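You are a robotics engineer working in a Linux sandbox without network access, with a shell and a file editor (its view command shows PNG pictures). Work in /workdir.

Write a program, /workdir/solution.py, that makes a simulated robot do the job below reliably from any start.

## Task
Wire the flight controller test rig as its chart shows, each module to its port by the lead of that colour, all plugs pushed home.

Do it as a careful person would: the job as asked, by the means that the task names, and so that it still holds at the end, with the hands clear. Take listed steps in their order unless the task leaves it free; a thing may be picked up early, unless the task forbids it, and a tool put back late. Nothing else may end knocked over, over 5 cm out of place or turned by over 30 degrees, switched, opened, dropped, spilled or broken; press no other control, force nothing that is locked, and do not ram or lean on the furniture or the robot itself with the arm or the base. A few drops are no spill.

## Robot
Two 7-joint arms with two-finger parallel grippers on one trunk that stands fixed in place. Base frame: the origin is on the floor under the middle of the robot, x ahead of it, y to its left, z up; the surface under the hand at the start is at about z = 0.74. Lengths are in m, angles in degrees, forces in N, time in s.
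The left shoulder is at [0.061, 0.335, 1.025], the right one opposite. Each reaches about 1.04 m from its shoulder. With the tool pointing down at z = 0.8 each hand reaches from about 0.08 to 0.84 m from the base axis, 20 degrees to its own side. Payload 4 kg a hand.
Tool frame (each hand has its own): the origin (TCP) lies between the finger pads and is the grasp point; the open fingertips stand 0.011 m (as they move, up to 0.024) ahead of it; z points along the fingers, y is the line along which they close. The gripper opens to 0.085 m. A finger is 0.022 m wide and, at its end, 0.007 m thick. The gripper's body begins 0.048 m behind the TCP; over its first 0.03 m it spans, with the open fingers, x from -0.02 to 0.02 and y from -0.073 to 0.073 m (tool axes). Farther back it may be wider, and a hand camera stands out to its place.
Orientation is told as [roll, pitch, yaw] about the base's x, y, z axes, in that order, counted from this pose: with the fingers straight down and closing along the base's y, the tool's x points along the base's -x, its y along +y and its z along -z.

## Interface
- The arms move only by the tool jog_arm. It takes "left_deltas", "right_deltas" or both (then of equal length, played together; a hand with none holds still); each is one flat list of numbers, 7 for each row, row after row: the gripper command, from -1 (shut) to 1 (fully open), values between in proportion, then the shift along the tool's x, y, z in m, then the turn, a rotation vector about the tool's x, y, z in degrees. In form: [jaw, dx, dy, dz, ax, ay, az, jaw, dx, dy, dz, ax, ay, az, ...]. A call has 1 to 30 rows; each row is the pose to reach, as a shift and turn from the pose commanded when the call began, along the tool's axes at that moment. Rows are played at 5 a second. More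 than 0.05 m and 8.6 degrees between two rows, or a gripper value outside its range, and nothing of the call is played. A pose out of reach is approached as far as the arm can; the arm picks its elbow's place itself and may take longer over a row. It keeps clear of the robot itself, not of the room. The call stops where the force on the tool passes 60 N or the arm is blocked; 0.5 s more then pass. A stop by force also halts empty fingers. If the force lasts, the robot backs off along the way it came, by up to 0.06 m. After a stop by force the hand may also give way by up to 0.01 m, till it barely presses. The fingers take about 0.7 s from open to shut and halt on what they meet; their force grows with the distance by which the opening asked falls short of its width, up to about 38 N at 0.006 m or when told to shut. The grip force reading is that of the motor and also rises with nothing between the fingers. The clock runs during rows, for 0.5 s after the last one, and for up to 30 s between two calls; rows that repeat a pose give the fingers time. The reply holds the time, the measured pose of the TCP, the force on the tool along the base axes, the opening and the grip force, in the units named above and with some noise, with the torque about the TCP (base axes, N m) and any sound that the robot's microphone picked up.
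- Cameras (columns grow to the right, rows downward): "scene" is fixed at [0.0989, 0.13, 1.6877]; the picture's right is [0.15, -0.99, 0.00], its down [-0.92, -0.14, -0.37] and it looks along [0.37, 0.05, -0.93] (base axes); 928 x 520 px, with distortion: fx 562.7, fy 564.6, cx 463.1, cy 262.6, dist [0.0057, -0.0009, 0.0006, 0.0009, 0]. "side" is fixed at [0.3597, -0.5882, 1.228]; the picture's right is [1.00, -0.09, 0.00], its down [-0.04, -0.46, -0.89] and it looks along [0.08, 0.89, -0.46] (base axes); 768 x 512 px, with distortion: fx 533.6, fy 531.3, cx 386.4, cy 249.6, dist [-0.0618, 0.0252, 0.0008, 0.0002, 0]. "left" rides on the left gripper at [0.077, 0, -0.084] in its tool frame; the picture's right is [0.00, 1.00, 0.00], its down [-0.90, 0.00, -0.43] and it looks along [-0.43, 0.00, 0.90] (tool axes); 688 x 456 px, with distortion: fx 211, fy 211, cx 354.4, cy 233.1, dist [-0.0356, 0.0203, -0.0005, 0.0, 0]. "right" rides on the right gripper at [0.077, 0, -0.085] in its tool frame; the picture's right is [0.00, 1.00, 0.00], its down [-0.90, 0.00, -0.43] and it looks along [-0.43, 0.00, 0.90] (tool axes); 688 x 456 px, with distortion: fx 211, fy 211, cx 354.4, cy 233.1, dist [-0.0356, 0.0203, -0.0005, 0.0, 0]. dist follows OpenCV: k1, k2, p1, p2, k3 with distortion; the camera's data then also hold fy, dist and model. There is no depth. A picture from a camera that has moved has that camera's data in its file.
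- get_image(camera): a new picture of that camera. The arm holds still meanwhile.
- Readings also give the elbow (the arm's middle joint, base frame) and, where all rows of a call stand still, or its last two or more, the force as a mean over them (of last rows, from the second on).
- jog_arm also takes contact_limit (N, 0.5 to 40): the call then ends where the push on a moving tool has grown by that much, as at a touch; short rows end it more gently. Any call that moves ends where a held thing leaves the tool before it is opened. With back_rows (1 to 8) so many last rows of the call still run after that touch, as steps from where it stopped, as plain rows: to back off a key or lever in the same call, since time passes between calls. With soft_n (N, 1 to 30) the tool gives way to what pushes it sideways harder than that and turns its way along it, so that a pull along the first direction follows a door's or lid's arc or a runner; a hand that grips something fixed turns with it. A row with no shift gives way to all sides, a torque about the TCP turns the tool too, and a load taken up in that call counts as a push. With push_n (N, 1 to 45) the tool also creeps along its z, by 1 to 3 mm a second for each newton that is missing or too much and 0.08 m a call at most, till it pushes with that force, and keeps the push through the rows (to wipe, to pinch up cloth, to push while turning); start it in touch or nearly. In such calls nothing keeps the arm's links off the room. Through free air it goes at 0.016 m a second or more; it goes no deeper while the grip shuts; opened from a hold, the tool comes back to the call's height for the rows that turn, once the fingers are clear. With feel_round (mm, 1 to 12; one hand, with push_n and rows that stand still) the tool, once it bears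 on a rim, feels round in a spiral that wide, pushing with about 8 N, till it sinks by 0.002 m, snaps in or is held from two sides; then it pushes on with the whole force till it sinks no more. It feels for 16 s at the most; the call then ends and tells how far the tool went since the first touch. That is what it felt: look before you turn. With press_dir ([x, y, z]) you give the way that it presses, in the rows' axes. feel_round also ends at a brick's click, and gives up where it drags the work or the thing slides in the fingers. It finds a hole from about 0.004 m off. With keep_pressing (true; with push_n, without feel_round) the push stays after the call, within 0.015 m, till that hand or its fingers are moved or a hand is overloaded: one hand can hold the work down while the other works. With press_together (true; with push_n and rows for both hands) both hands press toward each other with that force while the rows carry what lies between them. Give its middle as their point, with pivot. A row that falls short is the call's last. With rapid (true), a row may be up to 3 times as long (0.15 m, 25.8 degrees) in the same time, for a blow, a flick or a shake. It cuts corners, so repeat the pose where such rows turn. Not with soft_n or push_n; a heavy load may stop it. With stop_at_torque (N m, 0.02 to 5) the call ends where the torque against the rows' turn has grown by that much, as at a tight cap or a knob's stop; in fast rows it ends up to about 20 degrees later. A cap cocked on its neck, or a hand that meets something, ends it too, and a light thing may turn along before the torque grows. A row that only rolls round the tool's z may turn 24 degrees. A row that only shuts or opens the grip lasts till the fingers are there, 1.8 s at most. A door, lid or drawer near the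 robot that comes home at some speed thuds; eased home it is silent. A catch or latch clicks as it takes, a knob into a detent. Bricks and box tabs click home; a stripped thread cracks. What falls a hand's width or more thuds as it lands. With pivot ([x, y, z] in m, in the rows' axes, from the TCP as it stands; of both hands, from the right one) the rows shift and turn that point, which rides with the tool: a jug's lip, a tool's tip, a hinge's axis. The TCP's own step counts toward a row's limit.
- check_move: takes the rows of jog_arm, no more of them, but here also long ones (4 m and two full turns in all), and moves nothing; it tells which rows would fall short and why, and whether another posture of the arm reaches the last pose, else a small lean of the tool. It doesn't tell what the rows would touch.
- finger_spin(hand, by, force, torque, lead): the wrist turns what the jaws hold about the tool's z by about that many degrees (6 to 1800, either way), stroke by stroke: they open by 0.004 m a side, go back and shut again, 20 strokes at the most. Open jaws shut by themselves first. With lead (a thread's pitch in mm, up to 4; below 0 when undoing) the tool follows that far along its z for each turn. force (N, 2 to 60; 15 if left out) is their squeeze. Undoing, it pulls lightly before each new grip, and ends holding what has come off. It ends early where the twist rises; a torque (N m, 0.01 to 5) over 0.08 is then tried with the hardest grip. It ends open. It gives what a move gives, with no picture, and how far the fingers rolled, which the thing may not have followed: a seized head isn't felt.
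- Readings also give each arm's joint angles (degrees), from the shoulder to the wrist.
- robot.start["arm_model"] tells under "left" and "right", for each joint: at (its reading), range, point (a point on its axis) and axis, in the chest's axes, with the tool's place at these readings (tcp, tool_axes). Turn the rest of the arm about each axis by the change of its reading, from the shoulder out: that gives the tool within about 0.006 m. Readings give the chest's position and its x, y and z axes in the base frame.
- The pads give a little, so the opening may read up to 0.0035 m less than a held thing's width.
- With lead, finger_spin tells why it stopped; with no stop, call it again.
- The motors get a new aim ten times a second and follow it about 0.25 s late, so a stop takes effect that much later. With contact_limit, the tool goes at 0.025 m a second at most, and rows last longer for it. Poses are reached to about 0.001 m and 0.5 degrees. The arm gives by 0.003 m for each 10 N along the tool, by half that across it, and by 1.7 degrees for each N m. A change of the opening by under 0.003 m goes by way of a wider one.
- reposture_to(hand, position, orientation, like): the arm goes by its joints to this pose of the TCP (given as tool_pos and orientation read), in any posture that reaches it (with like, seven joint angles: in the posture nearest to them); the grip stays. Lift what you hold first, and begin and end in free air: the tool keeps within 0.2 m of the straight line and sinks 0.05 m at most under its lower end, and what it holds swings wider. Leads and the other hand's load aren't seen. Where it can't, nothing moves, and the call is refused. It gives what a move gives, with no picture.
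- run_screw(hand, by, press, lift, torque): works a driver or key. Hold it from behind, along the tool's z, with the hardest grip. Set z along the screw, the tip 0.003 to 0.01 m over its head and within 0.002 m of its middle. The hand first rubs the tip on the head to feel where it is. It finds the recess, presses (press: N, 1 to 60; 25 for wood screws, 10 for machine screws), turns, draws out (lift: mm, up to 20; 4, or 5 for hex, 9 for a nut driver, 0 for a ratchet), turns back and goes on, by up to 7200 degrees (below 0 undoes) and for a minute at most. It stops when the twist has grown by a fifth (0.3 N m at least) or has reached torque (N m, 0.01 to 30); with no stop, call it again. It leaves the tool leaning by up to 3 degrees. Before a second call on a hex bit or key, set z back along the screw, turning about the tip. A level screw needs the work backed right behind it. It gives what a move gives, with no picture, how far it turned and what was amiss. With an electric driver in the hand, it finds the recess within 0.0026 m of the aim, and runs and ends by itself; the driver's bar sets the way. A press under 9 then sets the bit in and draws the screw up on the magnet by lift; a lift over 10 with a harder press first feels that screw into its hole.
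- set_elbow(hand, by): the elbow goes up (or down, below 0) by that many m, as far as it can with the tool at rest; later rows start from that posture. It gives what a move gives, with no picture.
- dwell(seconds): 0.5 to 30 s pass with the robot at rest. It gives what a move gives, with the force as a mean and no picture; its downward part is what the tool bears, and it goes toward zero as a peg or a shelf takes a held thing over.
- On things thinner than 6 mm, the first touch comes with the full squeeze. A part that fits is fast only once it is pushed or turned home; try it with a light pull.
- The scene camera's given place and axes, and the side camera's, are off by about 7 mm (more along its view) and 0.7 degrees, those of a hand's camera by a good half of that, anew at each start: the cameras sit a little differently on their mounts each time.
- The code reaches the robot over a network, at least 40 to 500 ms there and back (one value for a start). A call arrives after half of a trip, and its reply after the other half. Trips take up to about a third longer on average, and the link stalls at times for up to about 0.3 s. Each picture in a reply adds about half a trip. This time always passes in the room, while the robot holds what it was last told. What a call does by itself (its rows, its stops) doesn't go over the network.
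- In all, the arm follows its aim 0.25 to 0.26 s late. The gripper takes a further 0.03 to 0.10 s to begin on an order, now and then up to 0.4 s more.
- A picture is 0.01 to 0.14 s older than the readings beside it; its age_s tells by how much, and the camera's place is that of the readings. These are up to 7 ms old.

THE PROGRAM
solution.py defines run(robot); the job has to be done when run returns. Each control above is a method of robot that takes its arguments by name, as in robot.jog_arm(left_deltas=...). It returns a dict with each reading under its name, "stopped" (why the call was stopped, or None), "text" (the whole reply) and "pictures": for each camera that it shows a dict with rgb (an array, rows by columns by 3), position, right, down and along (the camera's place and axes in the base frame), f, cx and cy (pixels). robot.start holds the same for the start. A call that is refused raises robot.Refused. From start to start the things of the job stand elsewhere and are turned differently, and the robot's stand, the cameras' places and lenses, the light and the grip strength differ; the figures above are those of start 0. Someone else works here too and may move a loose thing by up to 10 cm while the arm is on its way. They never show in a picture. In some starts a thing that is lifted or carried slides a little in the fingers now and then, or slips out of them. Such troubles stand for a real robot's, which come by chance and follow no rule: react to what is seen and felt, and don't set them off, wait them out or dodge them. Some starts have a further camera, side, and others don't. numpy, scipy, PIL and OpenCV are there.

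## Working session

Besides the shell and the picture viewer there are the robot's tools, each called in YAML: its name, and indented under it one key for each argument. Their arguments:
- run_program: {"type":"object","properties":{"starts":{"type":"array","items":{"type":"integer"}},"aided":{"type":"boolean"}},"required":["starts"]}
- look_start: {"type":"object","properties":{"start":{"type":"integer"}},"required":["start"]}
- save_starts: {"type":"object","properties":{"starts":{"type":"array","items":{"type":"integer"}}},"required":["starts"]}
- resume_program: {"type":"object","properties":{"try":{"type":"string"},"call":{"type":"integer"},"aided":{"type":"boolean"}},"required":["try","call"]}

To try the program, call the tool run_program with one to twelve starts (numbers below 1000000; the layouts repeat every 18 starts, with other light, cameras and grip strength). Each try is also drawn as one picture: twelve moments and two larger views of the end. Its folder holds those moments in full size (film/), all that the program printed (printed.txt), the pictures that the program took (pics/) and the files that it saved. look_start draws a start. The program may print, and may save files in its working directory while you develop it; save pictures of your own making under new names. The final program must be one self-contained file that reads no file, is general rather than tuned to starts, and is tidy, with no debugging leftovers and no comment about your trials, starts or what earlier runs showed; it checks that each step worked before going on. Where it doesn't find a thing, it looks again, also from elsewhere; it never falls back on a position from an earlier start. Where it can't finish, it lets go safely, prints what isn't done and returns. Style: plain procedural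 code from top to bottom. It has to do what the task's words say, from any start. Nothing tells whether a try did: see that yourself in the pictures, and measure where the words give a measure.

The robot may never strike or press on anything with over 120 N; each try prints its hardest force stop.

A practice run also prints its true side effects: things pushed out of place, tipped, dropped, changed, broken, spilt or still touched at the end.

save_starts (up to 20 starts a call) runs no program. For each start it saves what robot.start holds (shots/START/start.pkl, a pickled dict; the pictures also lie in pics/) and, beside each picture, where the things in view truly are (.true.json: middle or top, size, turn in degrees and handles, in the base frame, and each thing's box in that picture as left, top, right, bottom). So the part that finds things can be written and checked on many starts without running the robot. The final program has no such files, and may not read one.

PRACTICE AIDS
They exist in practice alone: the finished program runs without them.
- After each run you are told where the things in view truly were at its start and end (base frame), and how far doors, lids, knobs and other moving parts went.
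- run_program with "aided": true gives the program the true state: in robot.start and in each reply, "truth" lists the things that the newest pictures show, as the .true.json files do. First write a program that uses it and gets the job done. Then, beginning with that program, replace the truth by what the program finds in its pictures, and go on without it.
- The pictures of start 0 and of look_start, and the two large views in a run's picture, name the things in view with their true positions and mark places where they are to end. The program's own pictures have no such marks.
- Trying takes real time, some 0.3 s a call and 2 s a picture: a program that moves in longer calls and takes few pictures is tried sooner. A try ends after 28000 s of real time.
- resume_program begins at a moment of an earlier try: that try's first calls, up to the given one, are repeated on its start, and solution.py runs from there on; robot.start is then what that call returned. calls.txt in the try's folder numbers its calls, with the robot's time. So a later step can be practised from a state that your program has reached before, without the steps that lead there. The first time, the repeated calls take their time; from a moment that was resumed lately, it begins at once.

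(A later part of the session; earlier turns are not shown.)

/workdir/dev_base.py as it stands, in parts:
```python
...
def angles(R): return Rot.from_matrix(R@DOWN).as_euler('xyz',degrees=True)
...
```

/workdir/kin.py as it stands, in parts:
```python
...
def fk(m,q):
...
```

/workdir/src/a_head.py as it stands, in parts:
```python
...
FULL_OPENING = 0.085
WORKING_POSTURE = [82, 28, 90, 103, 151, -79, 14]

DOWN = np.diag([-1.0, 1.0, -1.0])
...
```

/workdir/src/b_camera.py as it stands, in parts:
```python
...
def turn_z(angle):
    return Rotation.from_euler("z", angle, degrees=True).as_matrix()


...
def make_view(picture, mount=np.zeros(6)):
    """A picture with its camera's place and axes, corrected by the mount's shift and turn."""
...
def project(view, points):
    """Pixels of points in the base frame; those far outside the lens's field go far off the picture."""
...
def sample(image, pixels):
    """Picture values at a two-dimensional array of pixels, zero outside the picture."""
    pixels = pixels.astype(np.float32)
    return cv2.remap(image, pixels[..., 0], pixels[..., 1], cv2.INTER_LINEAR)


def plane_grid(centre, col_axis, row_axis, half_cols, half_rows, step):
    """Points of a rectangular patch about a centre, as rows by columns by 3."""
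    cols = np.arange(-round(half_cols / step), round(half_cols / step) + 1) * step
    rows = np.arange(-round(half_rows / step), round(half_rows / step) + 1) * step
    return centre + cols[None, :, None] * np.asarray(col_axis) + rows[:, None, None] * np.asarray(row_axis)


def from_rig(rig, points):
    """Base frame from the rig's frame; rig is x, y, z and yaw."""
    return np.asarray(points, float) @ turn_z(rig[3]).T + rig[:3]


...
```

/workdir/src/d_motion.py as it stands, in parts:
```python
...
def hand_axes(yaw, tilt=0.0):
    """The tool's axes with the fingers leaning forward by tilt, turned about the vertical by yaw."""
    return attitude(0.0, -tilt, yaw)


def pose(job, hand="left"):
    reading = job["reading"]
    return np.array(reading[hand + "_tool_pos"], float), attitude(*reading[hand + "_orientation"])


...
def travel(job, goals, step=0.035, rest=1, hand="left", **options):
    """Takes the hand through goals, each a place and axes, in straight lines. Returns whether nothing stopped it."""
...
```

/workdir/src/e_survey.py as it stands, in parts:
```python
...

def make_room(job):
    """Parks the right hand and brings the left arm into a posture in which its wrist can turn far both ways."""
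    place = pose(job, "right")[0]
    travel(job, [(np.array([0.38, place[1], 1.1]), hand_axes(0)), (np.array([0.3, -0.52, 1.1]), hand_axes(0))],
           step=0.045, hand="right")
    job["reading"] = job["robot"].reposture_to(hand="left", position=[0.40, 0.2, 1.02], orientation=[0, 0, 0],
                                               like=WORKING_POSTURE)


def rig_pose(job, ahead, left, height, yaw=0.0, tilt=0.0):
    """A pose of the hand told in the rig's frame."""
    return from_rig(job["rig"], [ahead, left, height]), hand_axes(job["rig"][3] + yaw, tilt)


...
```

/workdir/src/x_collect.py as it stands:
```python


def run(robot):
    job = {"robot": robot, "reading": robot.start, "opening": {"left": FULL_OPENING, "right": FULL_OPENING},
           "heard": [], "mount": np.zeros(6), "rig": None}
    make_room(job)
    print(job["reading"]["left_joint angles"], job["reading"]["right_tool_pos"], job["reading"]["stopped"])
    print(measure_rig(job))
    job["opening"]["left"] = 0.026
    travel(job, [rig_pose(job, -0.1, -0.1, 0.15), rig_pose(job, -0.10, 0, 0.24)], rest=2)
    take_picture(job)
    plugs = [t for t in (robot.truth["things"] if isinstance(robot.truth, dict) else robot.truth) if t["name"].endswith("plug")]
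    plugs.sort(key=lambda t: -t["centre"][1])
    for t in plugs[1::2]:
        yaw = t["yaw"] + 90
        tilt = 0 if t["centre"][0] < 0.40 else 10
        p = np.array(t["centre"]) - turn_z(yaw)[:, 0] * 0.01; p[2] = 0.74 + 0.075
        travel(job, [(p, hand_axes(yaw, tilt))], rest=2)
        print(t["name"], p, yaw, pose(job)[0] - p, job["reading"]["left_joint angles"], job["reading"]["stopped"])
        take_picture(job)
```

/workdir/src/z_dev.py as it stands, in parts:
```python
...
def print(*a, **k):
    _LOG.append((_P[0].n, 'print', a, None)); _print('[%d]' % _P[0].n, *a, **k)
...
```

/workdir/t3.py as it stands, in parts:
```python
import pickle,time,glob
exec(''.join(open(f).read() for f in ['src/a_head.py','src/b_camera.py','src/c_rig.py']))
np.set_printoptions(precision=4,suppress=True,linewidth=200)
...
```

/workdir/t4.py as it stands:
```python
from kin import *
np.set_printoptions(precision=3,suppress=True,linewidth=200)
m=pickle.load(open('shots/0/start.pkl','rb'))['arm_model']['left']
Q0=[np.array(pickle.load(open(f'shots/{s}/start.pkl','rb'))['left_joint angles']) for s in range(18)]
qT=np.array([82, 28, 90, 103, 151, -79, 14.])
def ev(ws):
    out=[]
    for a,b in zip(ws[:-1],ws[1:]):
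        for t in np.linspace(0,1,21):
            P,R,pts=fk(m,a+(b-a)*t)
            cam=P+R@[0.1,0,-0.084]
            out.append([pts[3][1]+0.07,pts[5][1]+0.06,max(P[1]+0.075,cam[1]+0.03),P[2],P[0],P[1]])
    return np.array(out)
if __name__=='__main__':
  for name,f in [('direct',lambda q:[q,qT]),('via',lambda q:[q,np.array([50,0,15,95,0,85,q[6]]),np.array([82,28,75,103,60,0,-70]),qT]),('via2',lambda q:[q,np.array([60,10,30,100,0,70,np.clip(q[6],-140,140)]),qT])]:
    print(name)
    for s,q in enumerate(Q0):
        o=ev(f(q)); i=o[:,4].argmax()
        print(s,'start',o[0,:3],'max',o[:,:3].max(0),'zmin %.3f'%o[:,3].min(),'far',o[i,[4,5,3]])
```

```bash
cd /workdir && cat > t5.py <<'EOF'
from t4 import *
W=[[50,0,15,85,0,90,-150],[70,10,45,80,30,45,-110],[82,20,70,80,75,0,-70],[82,20,80,85,115,-45,-30],[82,28,90,103,151,-79,14]]
W=[np.array(w,float) for w in W]
for a,b in zip(W[:-1],W[1:]):
    P=np.array([fk(m,a+(b-a)*t)[0] for t in np.linspace(0,1,5)])
    dev=np.linalg.norm(P[2]-(P[0]+P[-1])/2)
    print(P.round(2).tolist(),round(dev,3))
for s,q in enumerate(Q0):
    w=W[0].copy(); w[6]=q[6]
    o=ev([q,w]+W[1:])
    P=np.array([fk(m,q+(w-q)*t)[0] for t in np.linspace(0,1,5)])
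    print(s,'start',o[0,:3],'max',o[:,:3].max(0),'zmin %.3f'%o[:,3].min(),np.linalg.norm(P[2]-(P[0]+P[-1])/2).round(3),P[:,2])
EOF
python3 t5.py
```

```text
[[0.34, 0.13, 1.16], [0.43, 0.14, 1.17], [0.51, 0.14, 1.19], [0.58, 0.14, 1.24], [0.64, 0.14, 1.29]] 0.041
[[0.64, 0.14, 1.29], [0.68, 0.14, 1.35], [0.7, 0.11, 1.4], [0.7, 0.07, 1.43], [0.69, 0.03, 1.45]] 0.053
[[0.69, 0.03, 1.45], [0.68, -0.0, 1.43], [0.67, -0.02, 1.39], [0.65, -0.02, 1.33], [0.62, -0.01, 1.27]] 0.042
[[0.62, -0.01, 1.27], [0.59, 0.03, 1.18], [0.54, 0.08, 1.11], [0.47, 0.14, 1.05], [0.4, 0.2, 1.02]] 0.049
0 start [0.389 0.461 0.476] max [0.402 0.461 0.476] zmin 1.018 0.033 [1.069 1.093 1.117 1.141 1.165]
1 start [0.397 0.488 0.502] max [0.408 0.488 0.502] zmin 1.018 0.039 [1.108 1.122 1.136 1.15  1.165]
2 start [0.365 0.474 0.489] max [0.402 0.474 0.489] zmin 1.018 0.034 [1.117 1.124 1.135 1.149 1.165]
3 start [0.402 0.553 0.568] max [0.402 0.553 0.568] zmin 1.018 0.052 [1.122 1.132 1.142 1.153 1.165]
4 start [0.483 0.338 0.353] max [0.483 0.338 0.353] zmin 1.018 0.015 [1.023 1.06  1.097 1.132 1.165]
5 start [0.402 0.541 0.556] max [0.406 0.541 0.556] zmin 1.018 0.055 [1.077 1.099 1.121 1.143 1.165]
6 start [0.217 0.38  0.395] max [0.418 0.38  0.395] zmin 1.018 0.05 [1.024 1.097 1.143 1.161 1.165]
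7 start [0.397 0.476 0.491] max [0.402 0.476 0.491] zmin 1.018 0.033 [1.122 1.132 1.143 1.154 1.165]
8 start [0.389 0.435 0.449] max [0.402 0.435 0.449] zmin 1.018 0.027 [1.101 1.117 1.133 1.149 1.165]
9 start [0.139 0.379 0.393] max [0.424 0.379 0.393] zmin 1.018 0.086 [1.034 1.123 1.174 1.182 1.165]
10 start [0.289 0.441 0.456] max [0.416 0.441 0.456] zmin 1.018 0.046 [1.042 1.082 1.115 1.142 1.165]
11 start [0.231 0.399 0.413] max [0.418 0.399 0.413] zmin 1.018 0.045 [1.086 1.134 1.161 1.168 1.165]
12 start [0.353 0.543 0.558] max [0.402 0.543 0.558] zmin 1.018 0.051 [1.118 1.121 1.131 1.146 1.165]
13 start [0.14  0.377 0.392] max [0.424 0.377 0.392] zmin 1.018 0.087 [1.041 1.129 1.177 1.183 1.165]
14 start [0.413 0.539 0.554] max [0.413 0.539 0.554] zmin 1.018 0.047 [1.123 1.133 1.144 1.155 1.165]
15 start [0.312 0.455 0.47 ] max [0.402 0.455 0.47 ] zmin 1.018 0.035 [1.098 1.104 1.119 1.14  1.165]
16 start [0.404 0.563 0.578] max [0.404 0.563 0.578] zmin 1.018 0.06 [1.042 1.071 1.102 1.133 1.165]
17 start [0.238 0.414 0.428] max [0.417 0.414 0.428] zmin 1.018 0.04 [1.025 1.085 1.127 1.151 1.165]
```

```bash
cd /workdir && python3 - <<'EOF'
s=open('src/a_head.py').read()
s=s.replace('WORKING_POSTURE = [82, 28, 90, 103, 151, -79, 14]\n','''# Joint angles that turn the left wrist over, high above the table and with the elbow away from the wall.
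POSTURES = [[50, 0, 15, 85, 0, 90], [75, 12, 55, 84, 45, 30], [82, 20, 80, 85, 115, -45], [82, 28, 90, 103, 151, -79]]
WORKING_ROLL = 14.0
''')
open('src/a_head.py','w').write(s)
s=open('src/e_survey.py').read()
a=s.index('def make_room'); b=s.index('def rig_pose')
s=s[:a]+'''def tool_at(job, joints):
    """The left tool's place and axes at these joint angles."""
    start = job["robot"].start
    model = start["arm_model"]["left"]
    turn, shift = np.eye(3), np.array(start["chest position"], float)
    for at, point, axis, angle in zip(model["at"], np.array(model["point"]), np.array(model["axis"]), joints):
        spin = Rotation.from_rotvec(axis * (angle - at), degrees=True).as_matrix()
        turn, shift = turn @ spin, shift + turn @ (point - spin @ point)
    return turn @ model["tcp"] + shift, turn @ np.array(model["tool_axes"]).T


def take_posture(job, joints):
    place, axes = tool_at(job, joints)
    job["reading"] = job["robot"].reposture_to(
        hand="left", position=place.tolist(), like=[float(angle) for angle in joints],
        orientation=Rotation.from_matrix(axes @ DOWN).as_euler("xyz", degrees=True).tolist())
    return not job["reading"]["stopped"]


def make_room(job):
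    """Parks the right hand and brings the left arm into a posture in which its wrist can turn far both ways."""
    place = pose(job, "right")[0]
    parked = travel(job, [(np.array([0.38, place[1], 1.1]), hand_axes(0)), (np.array([0.35, -0.47, 1.1]), hand_axes(20))],
                    step=0.045, hand="right")
    rolls = np.linspace(job["reading"]["left_joint angles"][6], WORKING_ROLL, len(POSTURES) + 1)[1:]
    return parked and all(take_posture(job, [*joints, roll]) for joints, roll in zip(POSTURES, rolls))


'''+s[b:]
open('src/e_survey.py','w').write(s)
s=open('src/x_collect.py').read()
s=s.replace('    make_room(job)\n','    print(make_room(job), job["reading"]["clock"])\n').replace('''        print(t["name"], p, yaw, pose(job)[0] - p, job["reading"]["left_joint angles"], job["reading"]["stopped"])\n''','''        if job["reading"]["stopped"] or np.linalg.norm(pose(job)[0] - p) > 0.005: print(t["name"], p, yaw, pose(job)[0] - p, job["reading"]["left_joint angles"], job["reading"]["stopped"])\n''')
open('src/x_collect.py','w').write(s)
EOF
cat src/a_head.py src/b_camera.py src/c_rig.py src/d_motion.py src/e_survey.py src/x_collect.py src/z_dev.py > solution.py
```

```text
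(no output)
```

run_program:
  starts: [0,2,4,5,6,7,8,9]
  aided: true

```text
start 0: the program ran to its end; ended at 54 s after 31 calls; force stops 0; side effects: none; picture: runs/008_start0/film.png
truly, at the start (base frame, m): green lead middle [0.319, 0.224, 0.742]; green plug middle [0.423, 0.238, 0.746], turned -94.0 degrees; green plug middle [0.421, 0.196, 0.746], turned -94.0 degrees; yellow lead middle [0.318, 0.0, 0.743]; yellow plug middle [0.404, 0.055, 0.746], turned -73.0 degrees; yellow plug middle [0.429, 0.023, 0.747], turned -72.0 degrees; white lead middle [0.371, 0.393, 0.742]; white plug middle [0.459, 0.457, 0.746], turned -65.0 degrees; white plug middle [0.477, 0.419, 0.746], turned -65.0 degrees; blue lead middle [0.337, -0.135, 0.742]; blue plug middle [0.416, -0.066, 0.746], turned -60.0 degrees; blue plug middle [0.437, -0.102, 0.746], turned -60.0 degrees; orange lead middle [0.311, 0.323, 0.742]; orange plug middle [0.418, 0.326, 0.746], turned -100.0 degrees; orange plug middle [0.41, 0.284, 0.746], turned -100.0 degrees; red lead middle [0.405, 0.012, 0.742]
truly, at the end (base frame, m): green lead middle [0.319, 0.224, 0.742]; green plug middle [0.423, 0.238, 0.746], turned -94.0 degrees; green plug middle [0.421, 0.196, 0.746], turned -94.0 degrees; yellow lead middle [0.318, 0.0, 0.743]; yellow plug middle [0.404, 0.055, 0.746], turned -73.0 degrees; yellow plug middle [0.429, 0.023, 0.747], turned -72.0 degrees; white lead middle [0.371, 0.393, 0.742]; white plug middle [0.459, 0.457, 0.746], turned -65.0 degrees; white plug middle [0.477, 0.419, 0.746], turned -65.0 degrees; blue lead middle [0.337, -0.135, 0.742]; blue plug middle [0.416, -0.066, 0.746], turned -60.0 degrees; blue plug middle [0.437, -0.102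, 0.746], turned -60.0 degrees; orange lead middle [0.311, 0.323, 0.742]; orange plug middle [0.418, 0.326, 0.746], turned -100.0 degrees; orange plug middle [0.41, 0.284, 0.746], turned -100.0 degrees; red lead middle [0.405, 0.012, 0.742]
[5] True 20.0
[5] [82.0, 26.9, 88.9, 103.1, 152.0, -78.2, 12.8] [0.3469, -0.4686, 1.1001] None
[9] rig [0.5432 0.1579 0.742  0.4299] mount [ 0.     -0.0014  0.0013  0.0014 -0.0019 -0.002 ] 10 0.051648178615760945
[19] rig [0.5476 0.1555 0.7404 0.017 ] mount [-0.0014 -0.0007  0.0059 -0.0045 -0.0065  0.0029] 41 0.16366015474178944
[19] True
real time 98

start 2: the program ran to its end; ended at 58 s after 31 calls; force stops 0; side effects: none; picture: runs/008_start2/film.png
truly, at the start (base frame, m): green lead middle [0.411, 0.146, 0.742]; green plug middle [0.496, 0.211, 0.746], turned -63.0 degrees; green plug middle [0.511, 0.172, 0.746], turned -65.0 degrees; yellow lead middle [0.347, 0.032, 0.743]; yellow plug middle [0.455, 0.036, 0.746], turned -99.0 degrees; yellow plug middle [0.449, -0.006, 0.747], turned -99.0 degrees; white lead middle [0.44, 0.426, 0.742]; white plug middle [0.541, 0.464, 0.746], turned -81.0 degrees; white plug middle [0.548, 0.423, 0.746], turned -81.0 degrees; blue lead middle [0.443, -0.005, 0.742]; blue plug middle [0.547, 0.008, 0.746], turned -95.0 degrees; blue plug middle [0.544, -0.034, 0.746], turned -95.0 degrees; orange lead middle [0.366, 0.295, 0.742]; orange plug middle [0.469, 0.321, 0.746], turned -87.0 degrees; orange plug middle [0.471, 0.279, 0.746], turned -87.0 degrees; red lead middle [0.399, 0.071, 0.744]
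truly, at the end (base frame, m): green lead middle [0.411, 0.146, 0.742]; green plug middle [0.496, 0.211, 0.746], turned -63.0 degrees; green plug middle [0.511, 0.172, 0.746], turned -65.0 degrees; yellow lead middle [0.347, 0.032, 0.743]; yellow plug middle [0.455, 0.036, 0.746], turned -99.0 degrees; yellow plug middle [0.449, -0.006, 0.747], turned -99.0 degrees; white lead middle [0.44, 0.426, 0.742]; white plug middle [0.541, 0.464, 0.746], turned -81.0 degrees; white plug middle [0.548, 0.423, 0.746], turned -81.0 degrees; blue lead middle [0.443, -0.005, 0.742]; blue plug middle [0.547, 0.008, 0.746], turned -95.0 degrees; blue plug middle [0.544, -0.034, 0.746], turned -95.0 degrees; orange lead middle [0.366, 0.295, 0.742]; orange plug middle [0.469, 0.321, 0.746], turned -87.0 degrees; orange plug middle [0.471, 0.279, 0.746], turned -87.0 degrees; red lead middle [0.399, 0.071, 0.744]
[5] True 20.5
[5] [81.8, 27.0, 88.7, 103.0, 151.9, -78.2, 12.9] [0.3481, -0.4705, 1.1015] None
[9] rig [ 0.5985  0.1492  0.7378 -0.096 ] mount [-0.      0.0015 -0.0014 -0.0017  0.002   0.0021] 9 0.047105215792557685
[19] rig [0.5979 0.156  0.7402 0.0442] mount [ 0.0059  0.0017 -0.0033 -0.0055  0.0045 -0.0002] 33 0.15169063877774308
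[19] True
real time 100

start 4: the program ran to its end; ended at 62 s after 31 calls; force stops 0; side effects: none; picture: runs/008_start4/film.png
truly, at the start (base frame, m): green lead middle [0.352, 0.201, 0.744]; green plug middle [0.459, 0.231, 0.746], turned -84.0 degrees; green plug middle [0.449, 0.19, 0.747], turned -78.0 degrees; yellow lead middle [0.313, 0.039, 0.742]; yellow plug middle [0.421, 0.037, 0.746], turned -102.0 degrees; yellow plug middle [0.412, -0.004, 0.746], turned -102.0 degrees; white lead middle [0.375, 0.391, 0.742]; white plug middle [0.483, 0.395, 0.746], turned -99.0 degrees; white plug middle [0.477, 0.353, 0.746], turned -99.0 degrees; blue lead middle [0.408, -0.05, 0.742]; blue plug middle [0.513, -0.046, 0.746], turned -100.0 degrees; blue plug middle [0.506, -0.088, 0.746], turned -100.0 degrees; orange lead middle [0.308, 0.305, 0.742]; orange plug middle [0.414, 0.312, 0.746], turned -98.0 degrees; orange plug middle [0.409, 0.27, 0.746], turned -98.0 degrees; red lead middle [0.392, 0.158, 0.742]
truly, at the end (base frame, m): green lead middle [0.352, 0.201, 0.744]; green plug middle [0.459, 0.231, 0.746], turned -84.0 degrees; green plug middle [0.449, 0.19, 0.747], turned -78.0 degrees; yellow lead middle [0.313, 0.039, 0.742]; yellow plug middle [0.421, 0.037, 0.746], turned -102.0 degrees; yellow plug middle [0.412, -0.004, 0.746], turned -102.0 degrees; white lead middle [0.375, 0.391, 0.742]; white plug middle [0.483, 0.395, 0.746], turned -99.0 degrees; white plug middle [0.477, 0.353, 0.746], turned -99.0 degrees; blue lead middle [0.408, -0.05, 0.742]; blue plug middle [0.513, -0.046, 0.746], turned -100.0 degrees; blue plug middle [0.506, -0.088, 0.746], turned -100.0 degrees; orange lead middle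 [0.308, 0.305, 0.742]; orange plug middle [0.414, 0.312, 0.746], turned -98.0 degrees; orange plug middle [0.409, 0.27, 0.746], turned -98.0 degrees; red lead middle [0.392, 0.158, 0.742]
[5] True 20.2
[5] [81.8, 27.4, 89.1, 102.9, 151.7, -78.7, 13.0] [0.3515, -0.4719, 1.1011] None
[9] rig [ 0.5461  0.152   0.7412 -0.3003] mount [-0.     -0.0009  0.0008  0.001  -0.0039 -0.004 ] 10 0.10374149479772381
[19] rig [ 0.5478  0.1551  0.7412 -0.0984] mount [ 0.002   0.0002  0.002   0.001  -0.0009 -0.0067] 38 0.21510864758183104
[19] True
real time 104

start 5: the program ran to its end; ended at 56 s after 31 calls; force stops 0; side effects: none; picture: runs/008_start5/film.png
truly, at the start (base frame, m): green lead middle [0.44, 0.318, 0.742]; green plug middle [0.545, 0.316, 0.746], turned -103.0 degrees; green plug middle [0.536, 0.275, 0.746], turned -103.0 degrees; yellow lead middle [0.43, 0.123, 0.743]; yellow plug middle [0.538, 0.117, 0.746], turned -104.0 degrees; yellow plug middle [0.529, 0.079, 0.746], turned -104.0 degrees; white lead middle [0.42, 0.495, 0.742]; white plug middle [0.508, 0.559, 0.746], turned -66.0 degrees; white plug middle [0.525, 0.52, 0.746], turned -66.0 degrees; blue lead middle [0.342, 0.027, 0.742]; blue plug middle [0.446, 0.042, 0.746], turned -94.0 degrees; blue plug middle [0.443, 0.0, 0.746], turned -94.0 degrees; orange lead middle [0.365, 0.341, 0.743]; orange plug middle [0.471, 0.346, 0.746], turned -98.0 degrees; orange plug middle [0.465, 0.304, 0.746], turned -99.0 degrees; red lead middle [0.436, 0.177, 0.743]
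truly, at the end (base frame, m): green lead middle [0.44, 0.318, 0.742]; green plug middle [0.545, 0.316, 0.746], turned -103.0 degrees; green plug middle [0.536, 0.275, 0.746], turned -103.0 degrees; yellow lead middle [0.43, 0.123, 0.743]; yellow plug middle [0.538, 0.117, 0.746], turned -104.0 degrees; yellow plug middle [0.529, 0.079, 0.746], turned -104.0 degrees; white lead middle [0.42, 0.495, 0.742]; white plug middle [0.508, 0.559, 0.746], turned -66.0 degrees; white plug middle [0.525, 0.52, 0.746], turned -66.0 degrees; blue lead middle [0.342, 0.027, 0.742]; blue plug middle [0.446, 0.042, 0.746], turned -94.0 degrees; blue plug middle [0.443, 0.0, 0.746], turned -94.0 degrees; orange lead middle [0.365, 0.341, 0.743]; orange plug middle [0.471, 0.346, 0.746], turned -98.0 degrees; orange plug middle [0.465, 0.304, 0.746], turned -99.0 degrees; red lead middle [0.436, 0.177, 0.743]
[5] True 22.1
[5] [81.8, 26.9, 88.6, 103.1, 152.0, -78.2, 12.9] [0.3504, -0.4699, 1.099] None
[9] rig [ 0.6031  0.2502  0.7367 -0.2937] mount [-0.      0.0021 -0.002  -0.0023  0.0047  0.0048] 10 0.08035764145661065
[19] rig [ 0.5976  0.2549  0.7404 -0.0417] mount [ 0.0038  0.0004 -0.0085 -0.0037  0.0079  0.0017] 39 0.16308688219153436
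[19] True
[24] green plug [0.5353 0.3182 0.815 ] -13.0 [0.002  0.0012 0.0046] [38.6, 47.6, 62.0, 110.3, 116.9, -51.6, 68.4] None
real time 99

start 6: the program ran to its end; ended at 65 s after 31 calls; force stops 0; side effects: none; picture: runs/008_start6/film.png
truly, at the start (base frame, m): green lead middle [0.445, 0.185, 0.742]; green plug middle [0.548, 0.206, 0.746], turned -90.0 degrees; green plug middle [0.548, 0.164, 0.746], turned -90.0 degrees; yellow lead middle [0.436, 0.006, 0.742]; yellow plug middle [0.544, 0.016, 0.746], turned -96.0 degrees; yellow plug middle [0.54, -0.026, 0.746], turned -96.0 degrees; white lead middle [0.397, 0.449, 0.742]; white plug middle [0.502, 0.419, 0.746], turned -120.0 degrees; white plug middle [0.481, 0.382, 0.746], turned -120.0 degrees; blue lead middle [0.396, -0.074, 0.742]; blue plug middle [0.501, -0.071, 0.746], turned -100.0 degrees; blue plug middle [0.494, -0.112, 0.746], turned -100.0 degrees; orange lead middle [0.439, 0.253, 0.742]; orange plug middle [0.532, 0.304, 0.746], turned -72.0 degrees; orange plug middle [0.544, 0.264, 0.746], turned -72.0 degrees; red lead middle [0.489, 0.089, 0.742]
truly, at the end (base frame, m): green lead middle [0.445, 0.185, 0.742]; green plug middle [0.548, 0.206, 0.746], turned -90.0 degrees; green plug middle [0.548, 0.164, 0.746], turned -90.0 degrees; yellow lead middle [0.436, 0.006, 0.742]; yellow plug middle [0.544, 0.016, 0.746], turned -96.0 degrees; yellow plug middle [0.54, -0.026, 0.746], turned -96.0 degrees; white lead middle [0.397, 0.449, 0.742]; white plug middle [0.502, 0.419, 0.746], turned -120.0 degrees; white plug middle [0.481, 0.382, 0.746], turned -120.0 degrees; blue lead middle [0.396, -0.074, 0.742]; blue plug middle [0.501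, -0.071, 0.746], turned -100.0 degrees; blue plug middle [0.494, -0.112, 0.746], turned -100.0 degrees; orange lead middle [0.439, 0.253, 0.742]; orange plug middle [0.532, 0.304, 0.746], turned -72.0 degrees; orange plug middle [0.544, 0.264, 0.746], turned -72.0 degrees; red lead middle [0.489, 0.089, 0.742]
[5] True 21.7
[5] [81.8, 27.1, 88.7, 103.0, 151.9, -78.5, 13.0] [0.3499, -0.4703, 1.1008] None
[9] rig [0.6403 0.153  0.743  0.0332] mount [-0.     -0.002   0.0019  0.0019  0.0025  0.0026] 10 0.04806668634501625
[19] rig [0.6472 0.1554 0.7402 0.0088] mount [0.0024 0.0016 0.0087 0.0057 0.0021 0.0028] 41 0.1267888571134446
[19] True
real time 106

start 7: the program ran to its end; ended at 55 s after 31 calls; force stops 0; side effects: none; picture: runs/008_start7/film.png
truly, at the start (base frame, m): green lead middle [0.429, 0.203, 0.742]; green plug middle [0.531, 0.224, 0.746], turned -86.0 degrees; green plug middle [0.533, 0.187, 0.746], turned -94.0 degrees; yellow lead middle [0.403, 0.04, 0.742]; yellow plug middle [0.511, 0.031, 0.746], turned -106.0 degrees; yellow plug middle [0.5, -0.01, 0.746], turned -106.0 degrees; white lead middle [0.477, 0.417, 0.742]; white plug middle [0.584, 0.439, 0.746], turned -90.0 degrees; white plug middle [0.584, 0.397, 0.746], turned -90.0 degrees; blue lead middle [0.505, -0.044, 0.742]; blue plug middle [0.59, 0.023, 0.746], turned -75.0 degrees; blue plug middle [0.601, -0.018, 0.746], turned -75.0 degrees; orange lead middle [0.47, 0.287, 0.742]; orange plug middle [0.565, 0.335, 0.746], turned -73.0 degrees; orange plug middle [0.576, 0.295, 0.746], turned -76.0 degrees; red lead middle [0.492, 0.093, 0.742]
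truly, at the end (base frame, m): green lead middle [0.429, 0.203, 0.742]; green plug middle [0.531, 0.224, 0.746], turned -86.0 degrees; green plug middle [0.533, 0.187, 0.746], turned -94.0 degrees; yellow lead middle [0.403, 0.04, 0.742]; yellow plug middle [0.511, 0.031, 0.746], turned -106.0 degrees; yellow plug middle [0.5, -0.01, 0.746], turned -106.0 degrees; white lead middle [0.477, 0.417, 0.742]; white plug middle [0.584, 0.439, 0.746], turned -90.0 degrees; white plug middle [0.584, 0.397, 0.746], turned -90.0 degrees; blue lead middle [0.505, -0.044, 0.742]; blue plug middle [0.59, 0.023, 0.746], turned -75.0 degrees; blue plug middle [0.601, -0.018, 0.746], turned -75.0 degrees; orange lead middle [0.47, 0.287, 0.742]; orange plug middle [0.565, 0.335, 0.746], turned -73.0 degrees; orange plug middle [0.576, 0.295, 0.746], turned -76.0 degrees; red lead middle [0.492, 0.093, 0.742]
[5] True 20.4
[5] [81.9, 26.8, 88.6, 103.0, 152.1, -78.2, 12.8] [0.3506, -0.4726, 1.0999] None
[9] rig [0.6488 0.1539 0.7407 0.1514] mount [-0.     -0.0005  0.0005  0.0006  0.002   0.002 ] 10 0.08960827797667748
[19] rig [0.6474 0.1551 0.7392 0.0726] mount [ 0.0016 -0.0015  0.0001  0.0058  0.0007  0.0025] 40 0.2121584438475903
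[19] True
real time 99

start 8: the program ran to its end; ended at 72 s after 31 calls; force stops 0; side effects: none; picture: runs/008_start8/film.png
truly, at the start (base frame, m): green lead middle [0.425, 0.229, 0.743]; green plug middle [0.529, 0.239, 0.746], turned -97.0 degrees; green plug middle [0.525, 0.197, 0.746], turned -97.0 degrees; yellow lead middle [0.439, 0.051, 0.742]; yellow plug middle [0.544, 0.024, 0.746], turned -116.0 degrees; yellow plug middle [0.526, -0.014, 0.746], turned -116.0 degrees; white lead middle [0.438, 0.427, 0.742]; white plug middle [0.545, 0.447, 0.746], turned -90.0 degrees; white plug middle [0.544, 0.405, 0.746], turned -90.0 degrees; blue lead middle [0.483, -0.042, 0.742]; blue plug middle [0.586, -0.063, 0.746], turned -113.0 degrees; blue plug middle [0.57, -0.102, 0.746], turned -113.0 degrees; orange lead middle [0.457, 0.294, 0.742]; orange plug middle [0.56, 0.322, 0.746], turned -86.0 degrees; orange plug middle [0.562, 0.28, 0.746], turned -86.0 degrees; red lead middle [0.499, 0.202, 0.742]
truly, at the end (base frame, m): green lead middle [0.425, 0.229, 0.743]; green plug middle [0.529, 0.239, 0.746], turned -97.0 degrees; green plug middle [0.525, 0.197, 0.746], turned -97.0 degrees; yellow lead middle [0.439, 0.051, 0.742]; yellow plug middle [0.544, 0.024, 0.746], turned -116.0 degrees; yellow plug middle [0.526, -0.014, 0.746], turned -116.0 degrees; white lead middle [0.438, 0.427, 0.742]; white plug middle [0.545, 0.447, 0.746], turned -90.0 degrees; white plug middle [0.544, 0.405, 0.746], turned -90.0 degrees; blue lead middle [0.483, -0.042, 0.742]; blue plug middle [0.586, -0.063, 0.746], turned -113.0 degrees; blue plug middle [0.57, -0.102, 0.746], turned -113.0 degrees; orange lead middle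 [0.457, 0.294, 0.742]; orange plug middle [0.56, 0.322, 0.746], turned -86.0 degrees; orange plug middle [0.562, 0.28, 0.746], turned -86.0 degrees; red lead middle [0.499, 0.202, 0.742]
[5] True 22.1
[5] [81.8, 27.1, 89.0, 103.1, 151.7, -78.4, 13.2] [0.3503, -0.4705, 1.1014] None
[9] rig [0.6516 0.1589 0.739  0.436 ] mount [ 0.      0.0007 -0.0007 -0.001  -0.0035 -0.0036] 10 0.04525536236315297
[19] rig [0.6481 0.1555 0.7396 0.012 ] mount [-0.0021 -0.001  -0.0037 -0.0006 -0.0087  0.0015] 41 0.09099028521829428
[19] True
real time 112

start 9: the program ran to its end; ended at 63 s after 31 calls; force stops 0; side effects: none; picture: runs/008_start9/film.png
truly, at the start (base frame, m): green lead middle [0.357, 0.233, 0.742]; green plug middle [0.46, 0.216, 0.746], turned -111.0 degrees; green plug middle [0.445, 0.177, 0.746], turned -111.0 degrees; yellow lead middle [0.395, 0.052, 0.742]; yellow plug middle [0.503, 0.045, 0.746], turned -105.0 degrees; yellow plug middle [0.492, 0.005, 0.746], turned -105.0 degrees; white lead middle [0.332, 0.365, 0.743]; white plug middle [0.42, 0.434, 0.746], turned -60.0 degrees; white plug middle [0.432, 0.397, 0.747], turned -60.0 degrees; blue lead middle [0.349, -0.119, 0.742]; blue plug middle [0.451, -0.095, 0.746], turned -88.0 degrees; blue plug middle [0.452, -0.137, 0.746], turned -88.0 degrees; orange lead middle [0.387, 0.33, 0.743]; orange plug middle [0.493, 0.322, 0.746], turned -104.0 degrees; orange plug middle [0.481, 0.282, 0.746], turned -106.0 degrees; red lead middle [0.324, 0.124, 0.742]
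truly, at the end (base frame, m): green lead middle [0.357, 0.233, 0.742]; green plug middle [0.46, 0.216, 0.746], turned -111.0 degrees; green plug middle [0.445, 0.177, 0.746], turned -111.0 degrees; yellow lead middle [0.395, 0.052, 0.742]; yellow plug middle [0.503, 0.045, 0.746], turned -105.0 degrees; yellow plug middle [0.492, 0.005, 0.746], turned -105.0 degrees; white lead middle [0.332, 0.365, 0.743]; white plug middle [0.42, 0.434, 0.746], turned -60.0 degrees; white plug middle [0.432, 0.397, 0.747], turned -60.0 degrees; blue lead middle [0.349, -0.119, 0.742]; blue plug middle [0.451, -0.095, 0.746], turned -88.0 degrees; blue plug middle [0.452, -0.137, 0.746], turned -88.0 degrees; orange lead middle [0.387, 0.33, 0.743]; orange plug middle [0.493, 0.322, 0.746], turned -104.0 degrees; orange plug middle [0.481, 0.282, 0.746], turned -106.0 degrees; red lead middle [0.324, 0.124, 0.742]
[5] True 25.0
[5] [81.7, 26.7, 88.4, 103.1, 152.1, -78.1, 12.9] [0.35, -0.4697, 1.1005] None
[9] rig [0.546  0.1533 0.7411 0.0534] mount [-0.     -0.0008  0.0008  0.0009  0.0011  0.0011] 10 0.06296303014823133
[19] rig [0.5479 0.1551 0.7401 0.0131] mount [ 0.002  -0.0015  0.0033 -0.0044  0.0003  0.0012] 41 0.15032077606929237
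[19] True
real time 108
```

```bash
cd /workdir && cat > dv.py <<'EOF'
import pickle,glob,time,sys,os
def _load():
    files=sorted(f for f in glob.glob('/workdir/src/[a-w]_*.py'))
    return ''.join(open(f).read() for f in files)
exec(_load())
np.set_printoptions(precision=4,suppress=True,linewidth=200)
def load(run):
    L=pickle.load(open(f'/workdir/runs/{run}/log.pkl','rb'))
    pics=[];rig=mount=None;last=None
    for n,name,kw,e in L:
        if name=='print':
            if kw and isinstance(kw[0],str) and kw[0]=='rig': rig,mount=kw[1],kw[3]
        elif e.get('pictures'):
            for c,p in e['pictures'].items():
                p=dict(p); p['rgb']=cv2.imdecode(p['rgb'],1); p['n']=n; p['truth']=e.get('truth'); p['last']=last; p['cam']=c; pics.append(p)
        elif 'left_tool_pos' in e: last=e
    return L,pics,rig,mount
def ortho(view,rig,step=0.001,z=0.0065):
    g=plane_grid(from_rig(rig,[-0.15,0,z]),-turn_z(rig[3])[:,1],-turn_z(rig[3])[:,0],0.38,0.2,step)
    return sample(view['rgb'],project(view,g))
def save(name,im): cv2.imwrite('/workdir/tmp/'+name,np.ascontiguousarray(im[...,::-1]) if im.ndim==3 else im)
def tile(ims,n):
    ims=list(ims)+[np.zeros_like(ims[0])]*(-len(ims)%n)
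    return np.vstack([np.hstack(ims[i:i+n]) for i in range(0,len(ims),n)])
SET=['008_start0','007_start1','008_start2','007_start3']+[f'008_start{i}' for i in range(4,10)]
EOF
cat > t6.py <<'EOF'
from dv import *
ims=[]
for r in SET:
    L,pics,rig,mount=load(r)
    ims.append(ortho(make_view(pics[7],mount),rig))
save('m.png',tile(ims,2))
EOF
python3 t6.py
```

```text
(no output)
```

View /workdir/tmp/m.png

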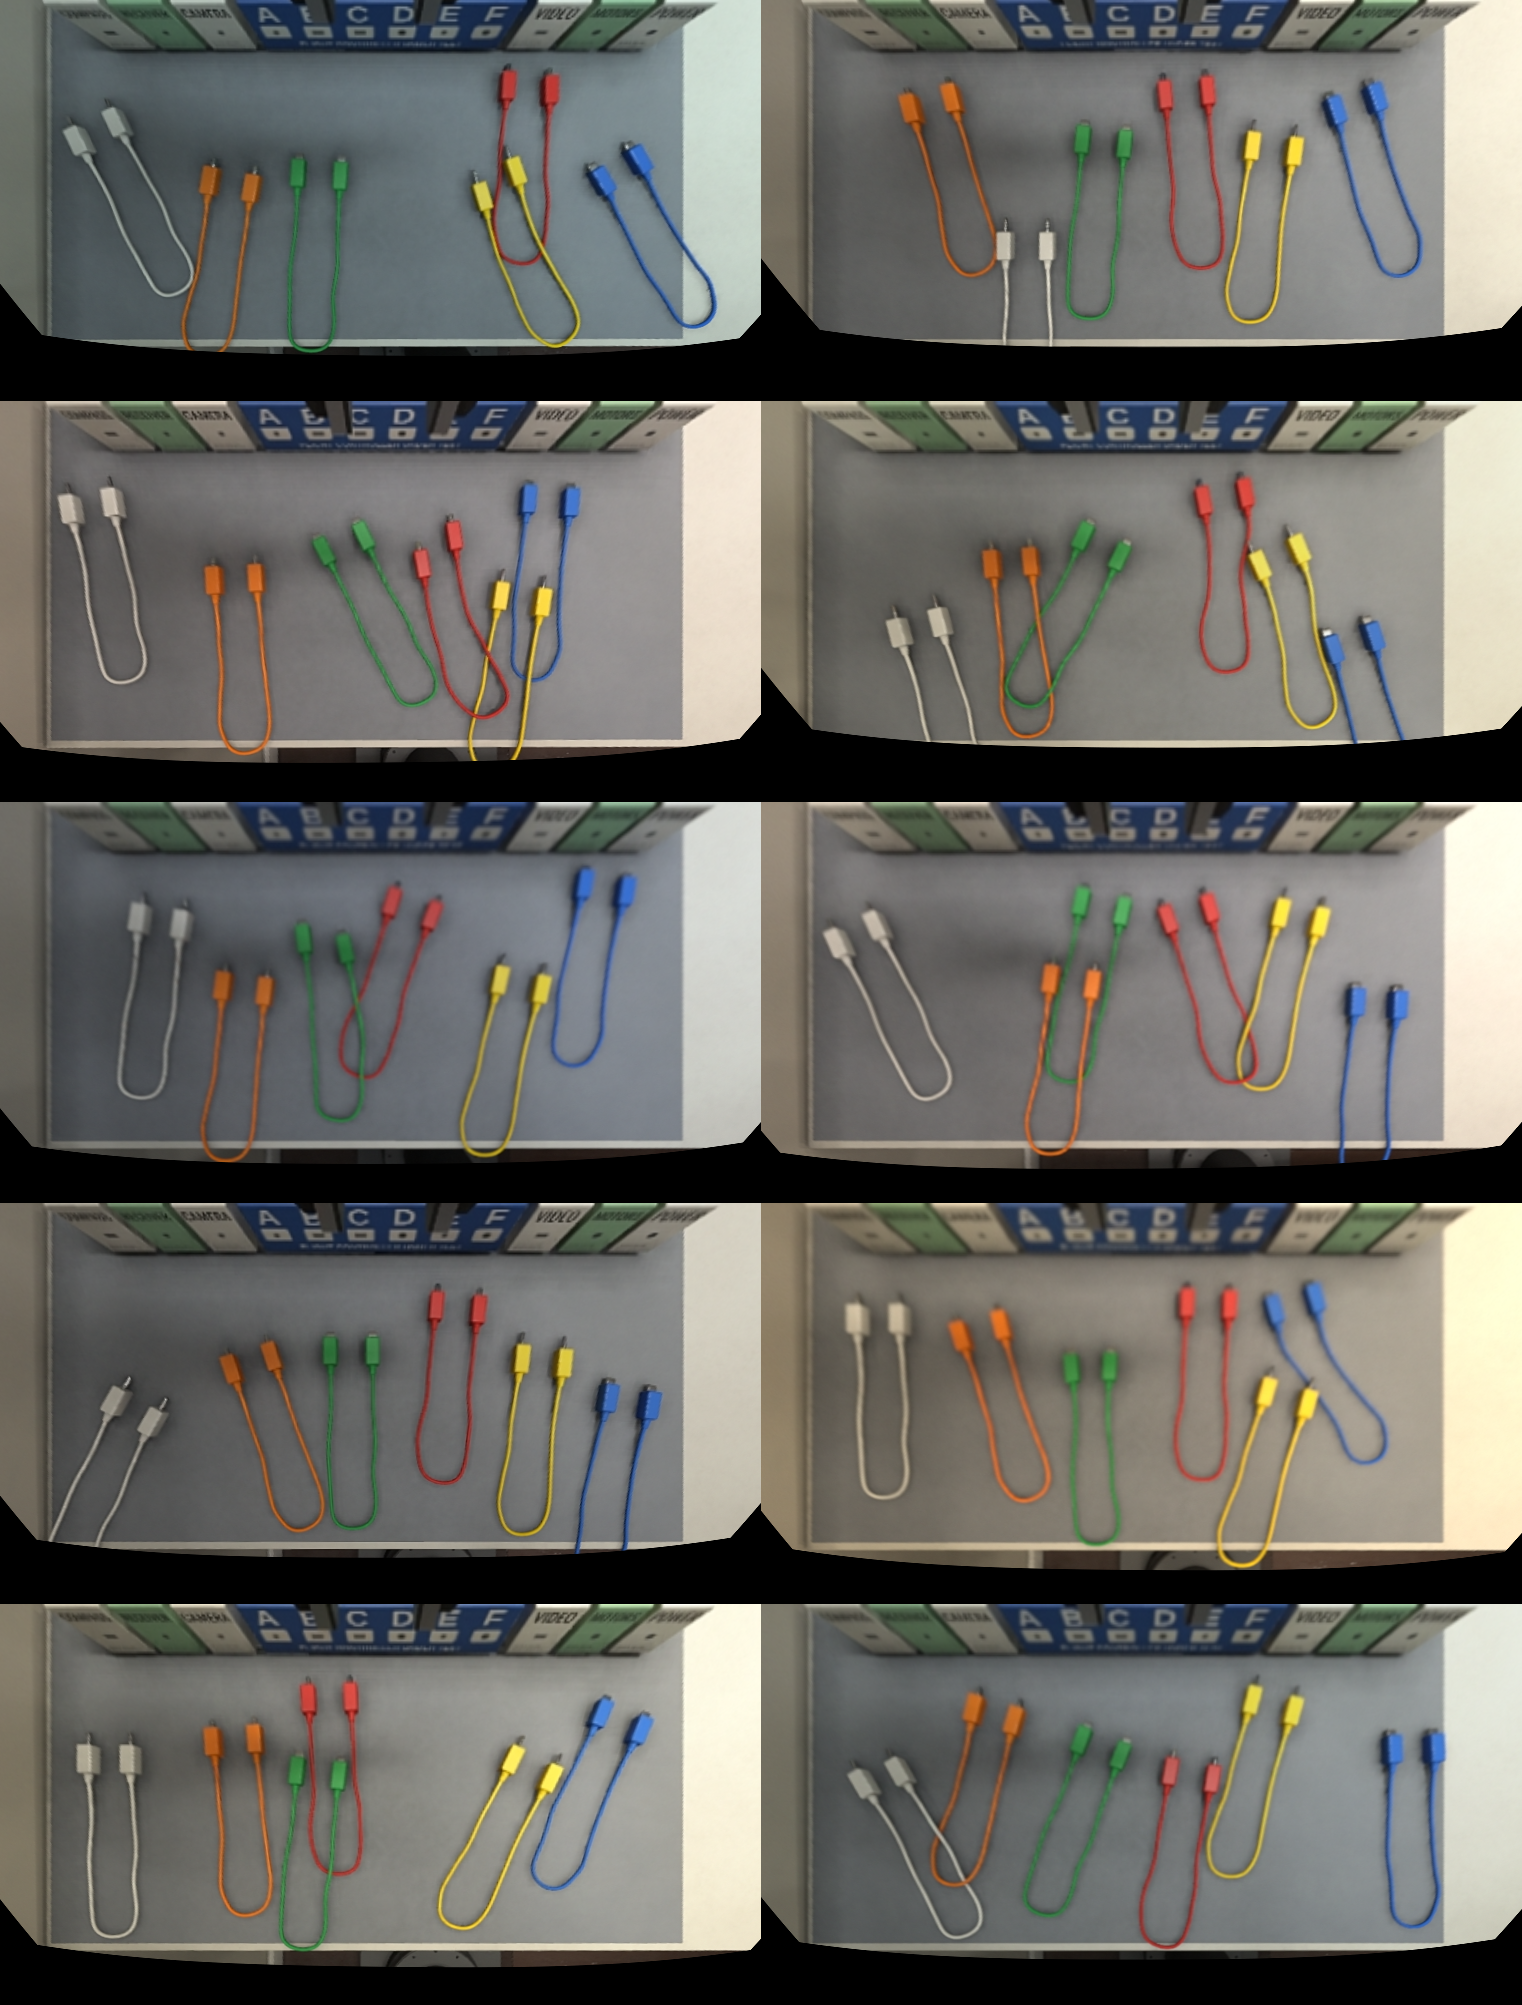

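```bash
cd /workdir && cat > t7.py <<'EOF'
from dv import *
ims=[]
for r in SET:
    L,pics,rig,mount=load(r)
    plugs=sorted([t for t in pics[7]['truth'] if t['name'].endswith('plug')],key=lambda t:-t['centre'][1])
    print(r,[(t['name'][:3],t['tilt'],t['foot_top_z']) for t in plugs if t['tilt']!=90])
    for t,p in zip(plugs[1::2],pics[8:]):
        v=make_view(p,mount); c=np.array(t['centre']); c[2]=0.7465; A=turn_z(t['yaw']+90)
        ims.append(sample(v['rgb'],project(v,plane_grid(c,-A[:,1],-A[:,0],0.03,0.04,0.0004))))
save('m.png',tile(ims,10))
import json
for s in range(10,18):
    T=json.load(open(f'shots/{s}/pics/000_scene.true.json'))['things']
    print(s,[(t['name'][:3],t['tilt'],t['foot_top_z']) for t in T if t['name'].endswith('plug') and t['tilt']!=90])
EOF
python3 t7.py
```

```text
008_start0 []
007_start1 []
008_start2 [('yel', 89, [0.74, 0.754])]
007_start3 [('ora', 88, [0.74, 0.754])]
008_start4 [('gre', 88, [0.74, 0.754])]
008_start5 []
008_start6 []
008_start7 []
008_start8 []
008_start9 [('whi', 88, [0.74, 0.754])]
10 []
11 []
12 []
13 []
14 [('ora', 88, [0.74, 0.754]), ('ora', 89, [0.74, 0.754])]
15 []
16 []
17 [('gre', 89, [0.74, 0.754]), ('gre', 89, [0.74, 0.754])]
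```

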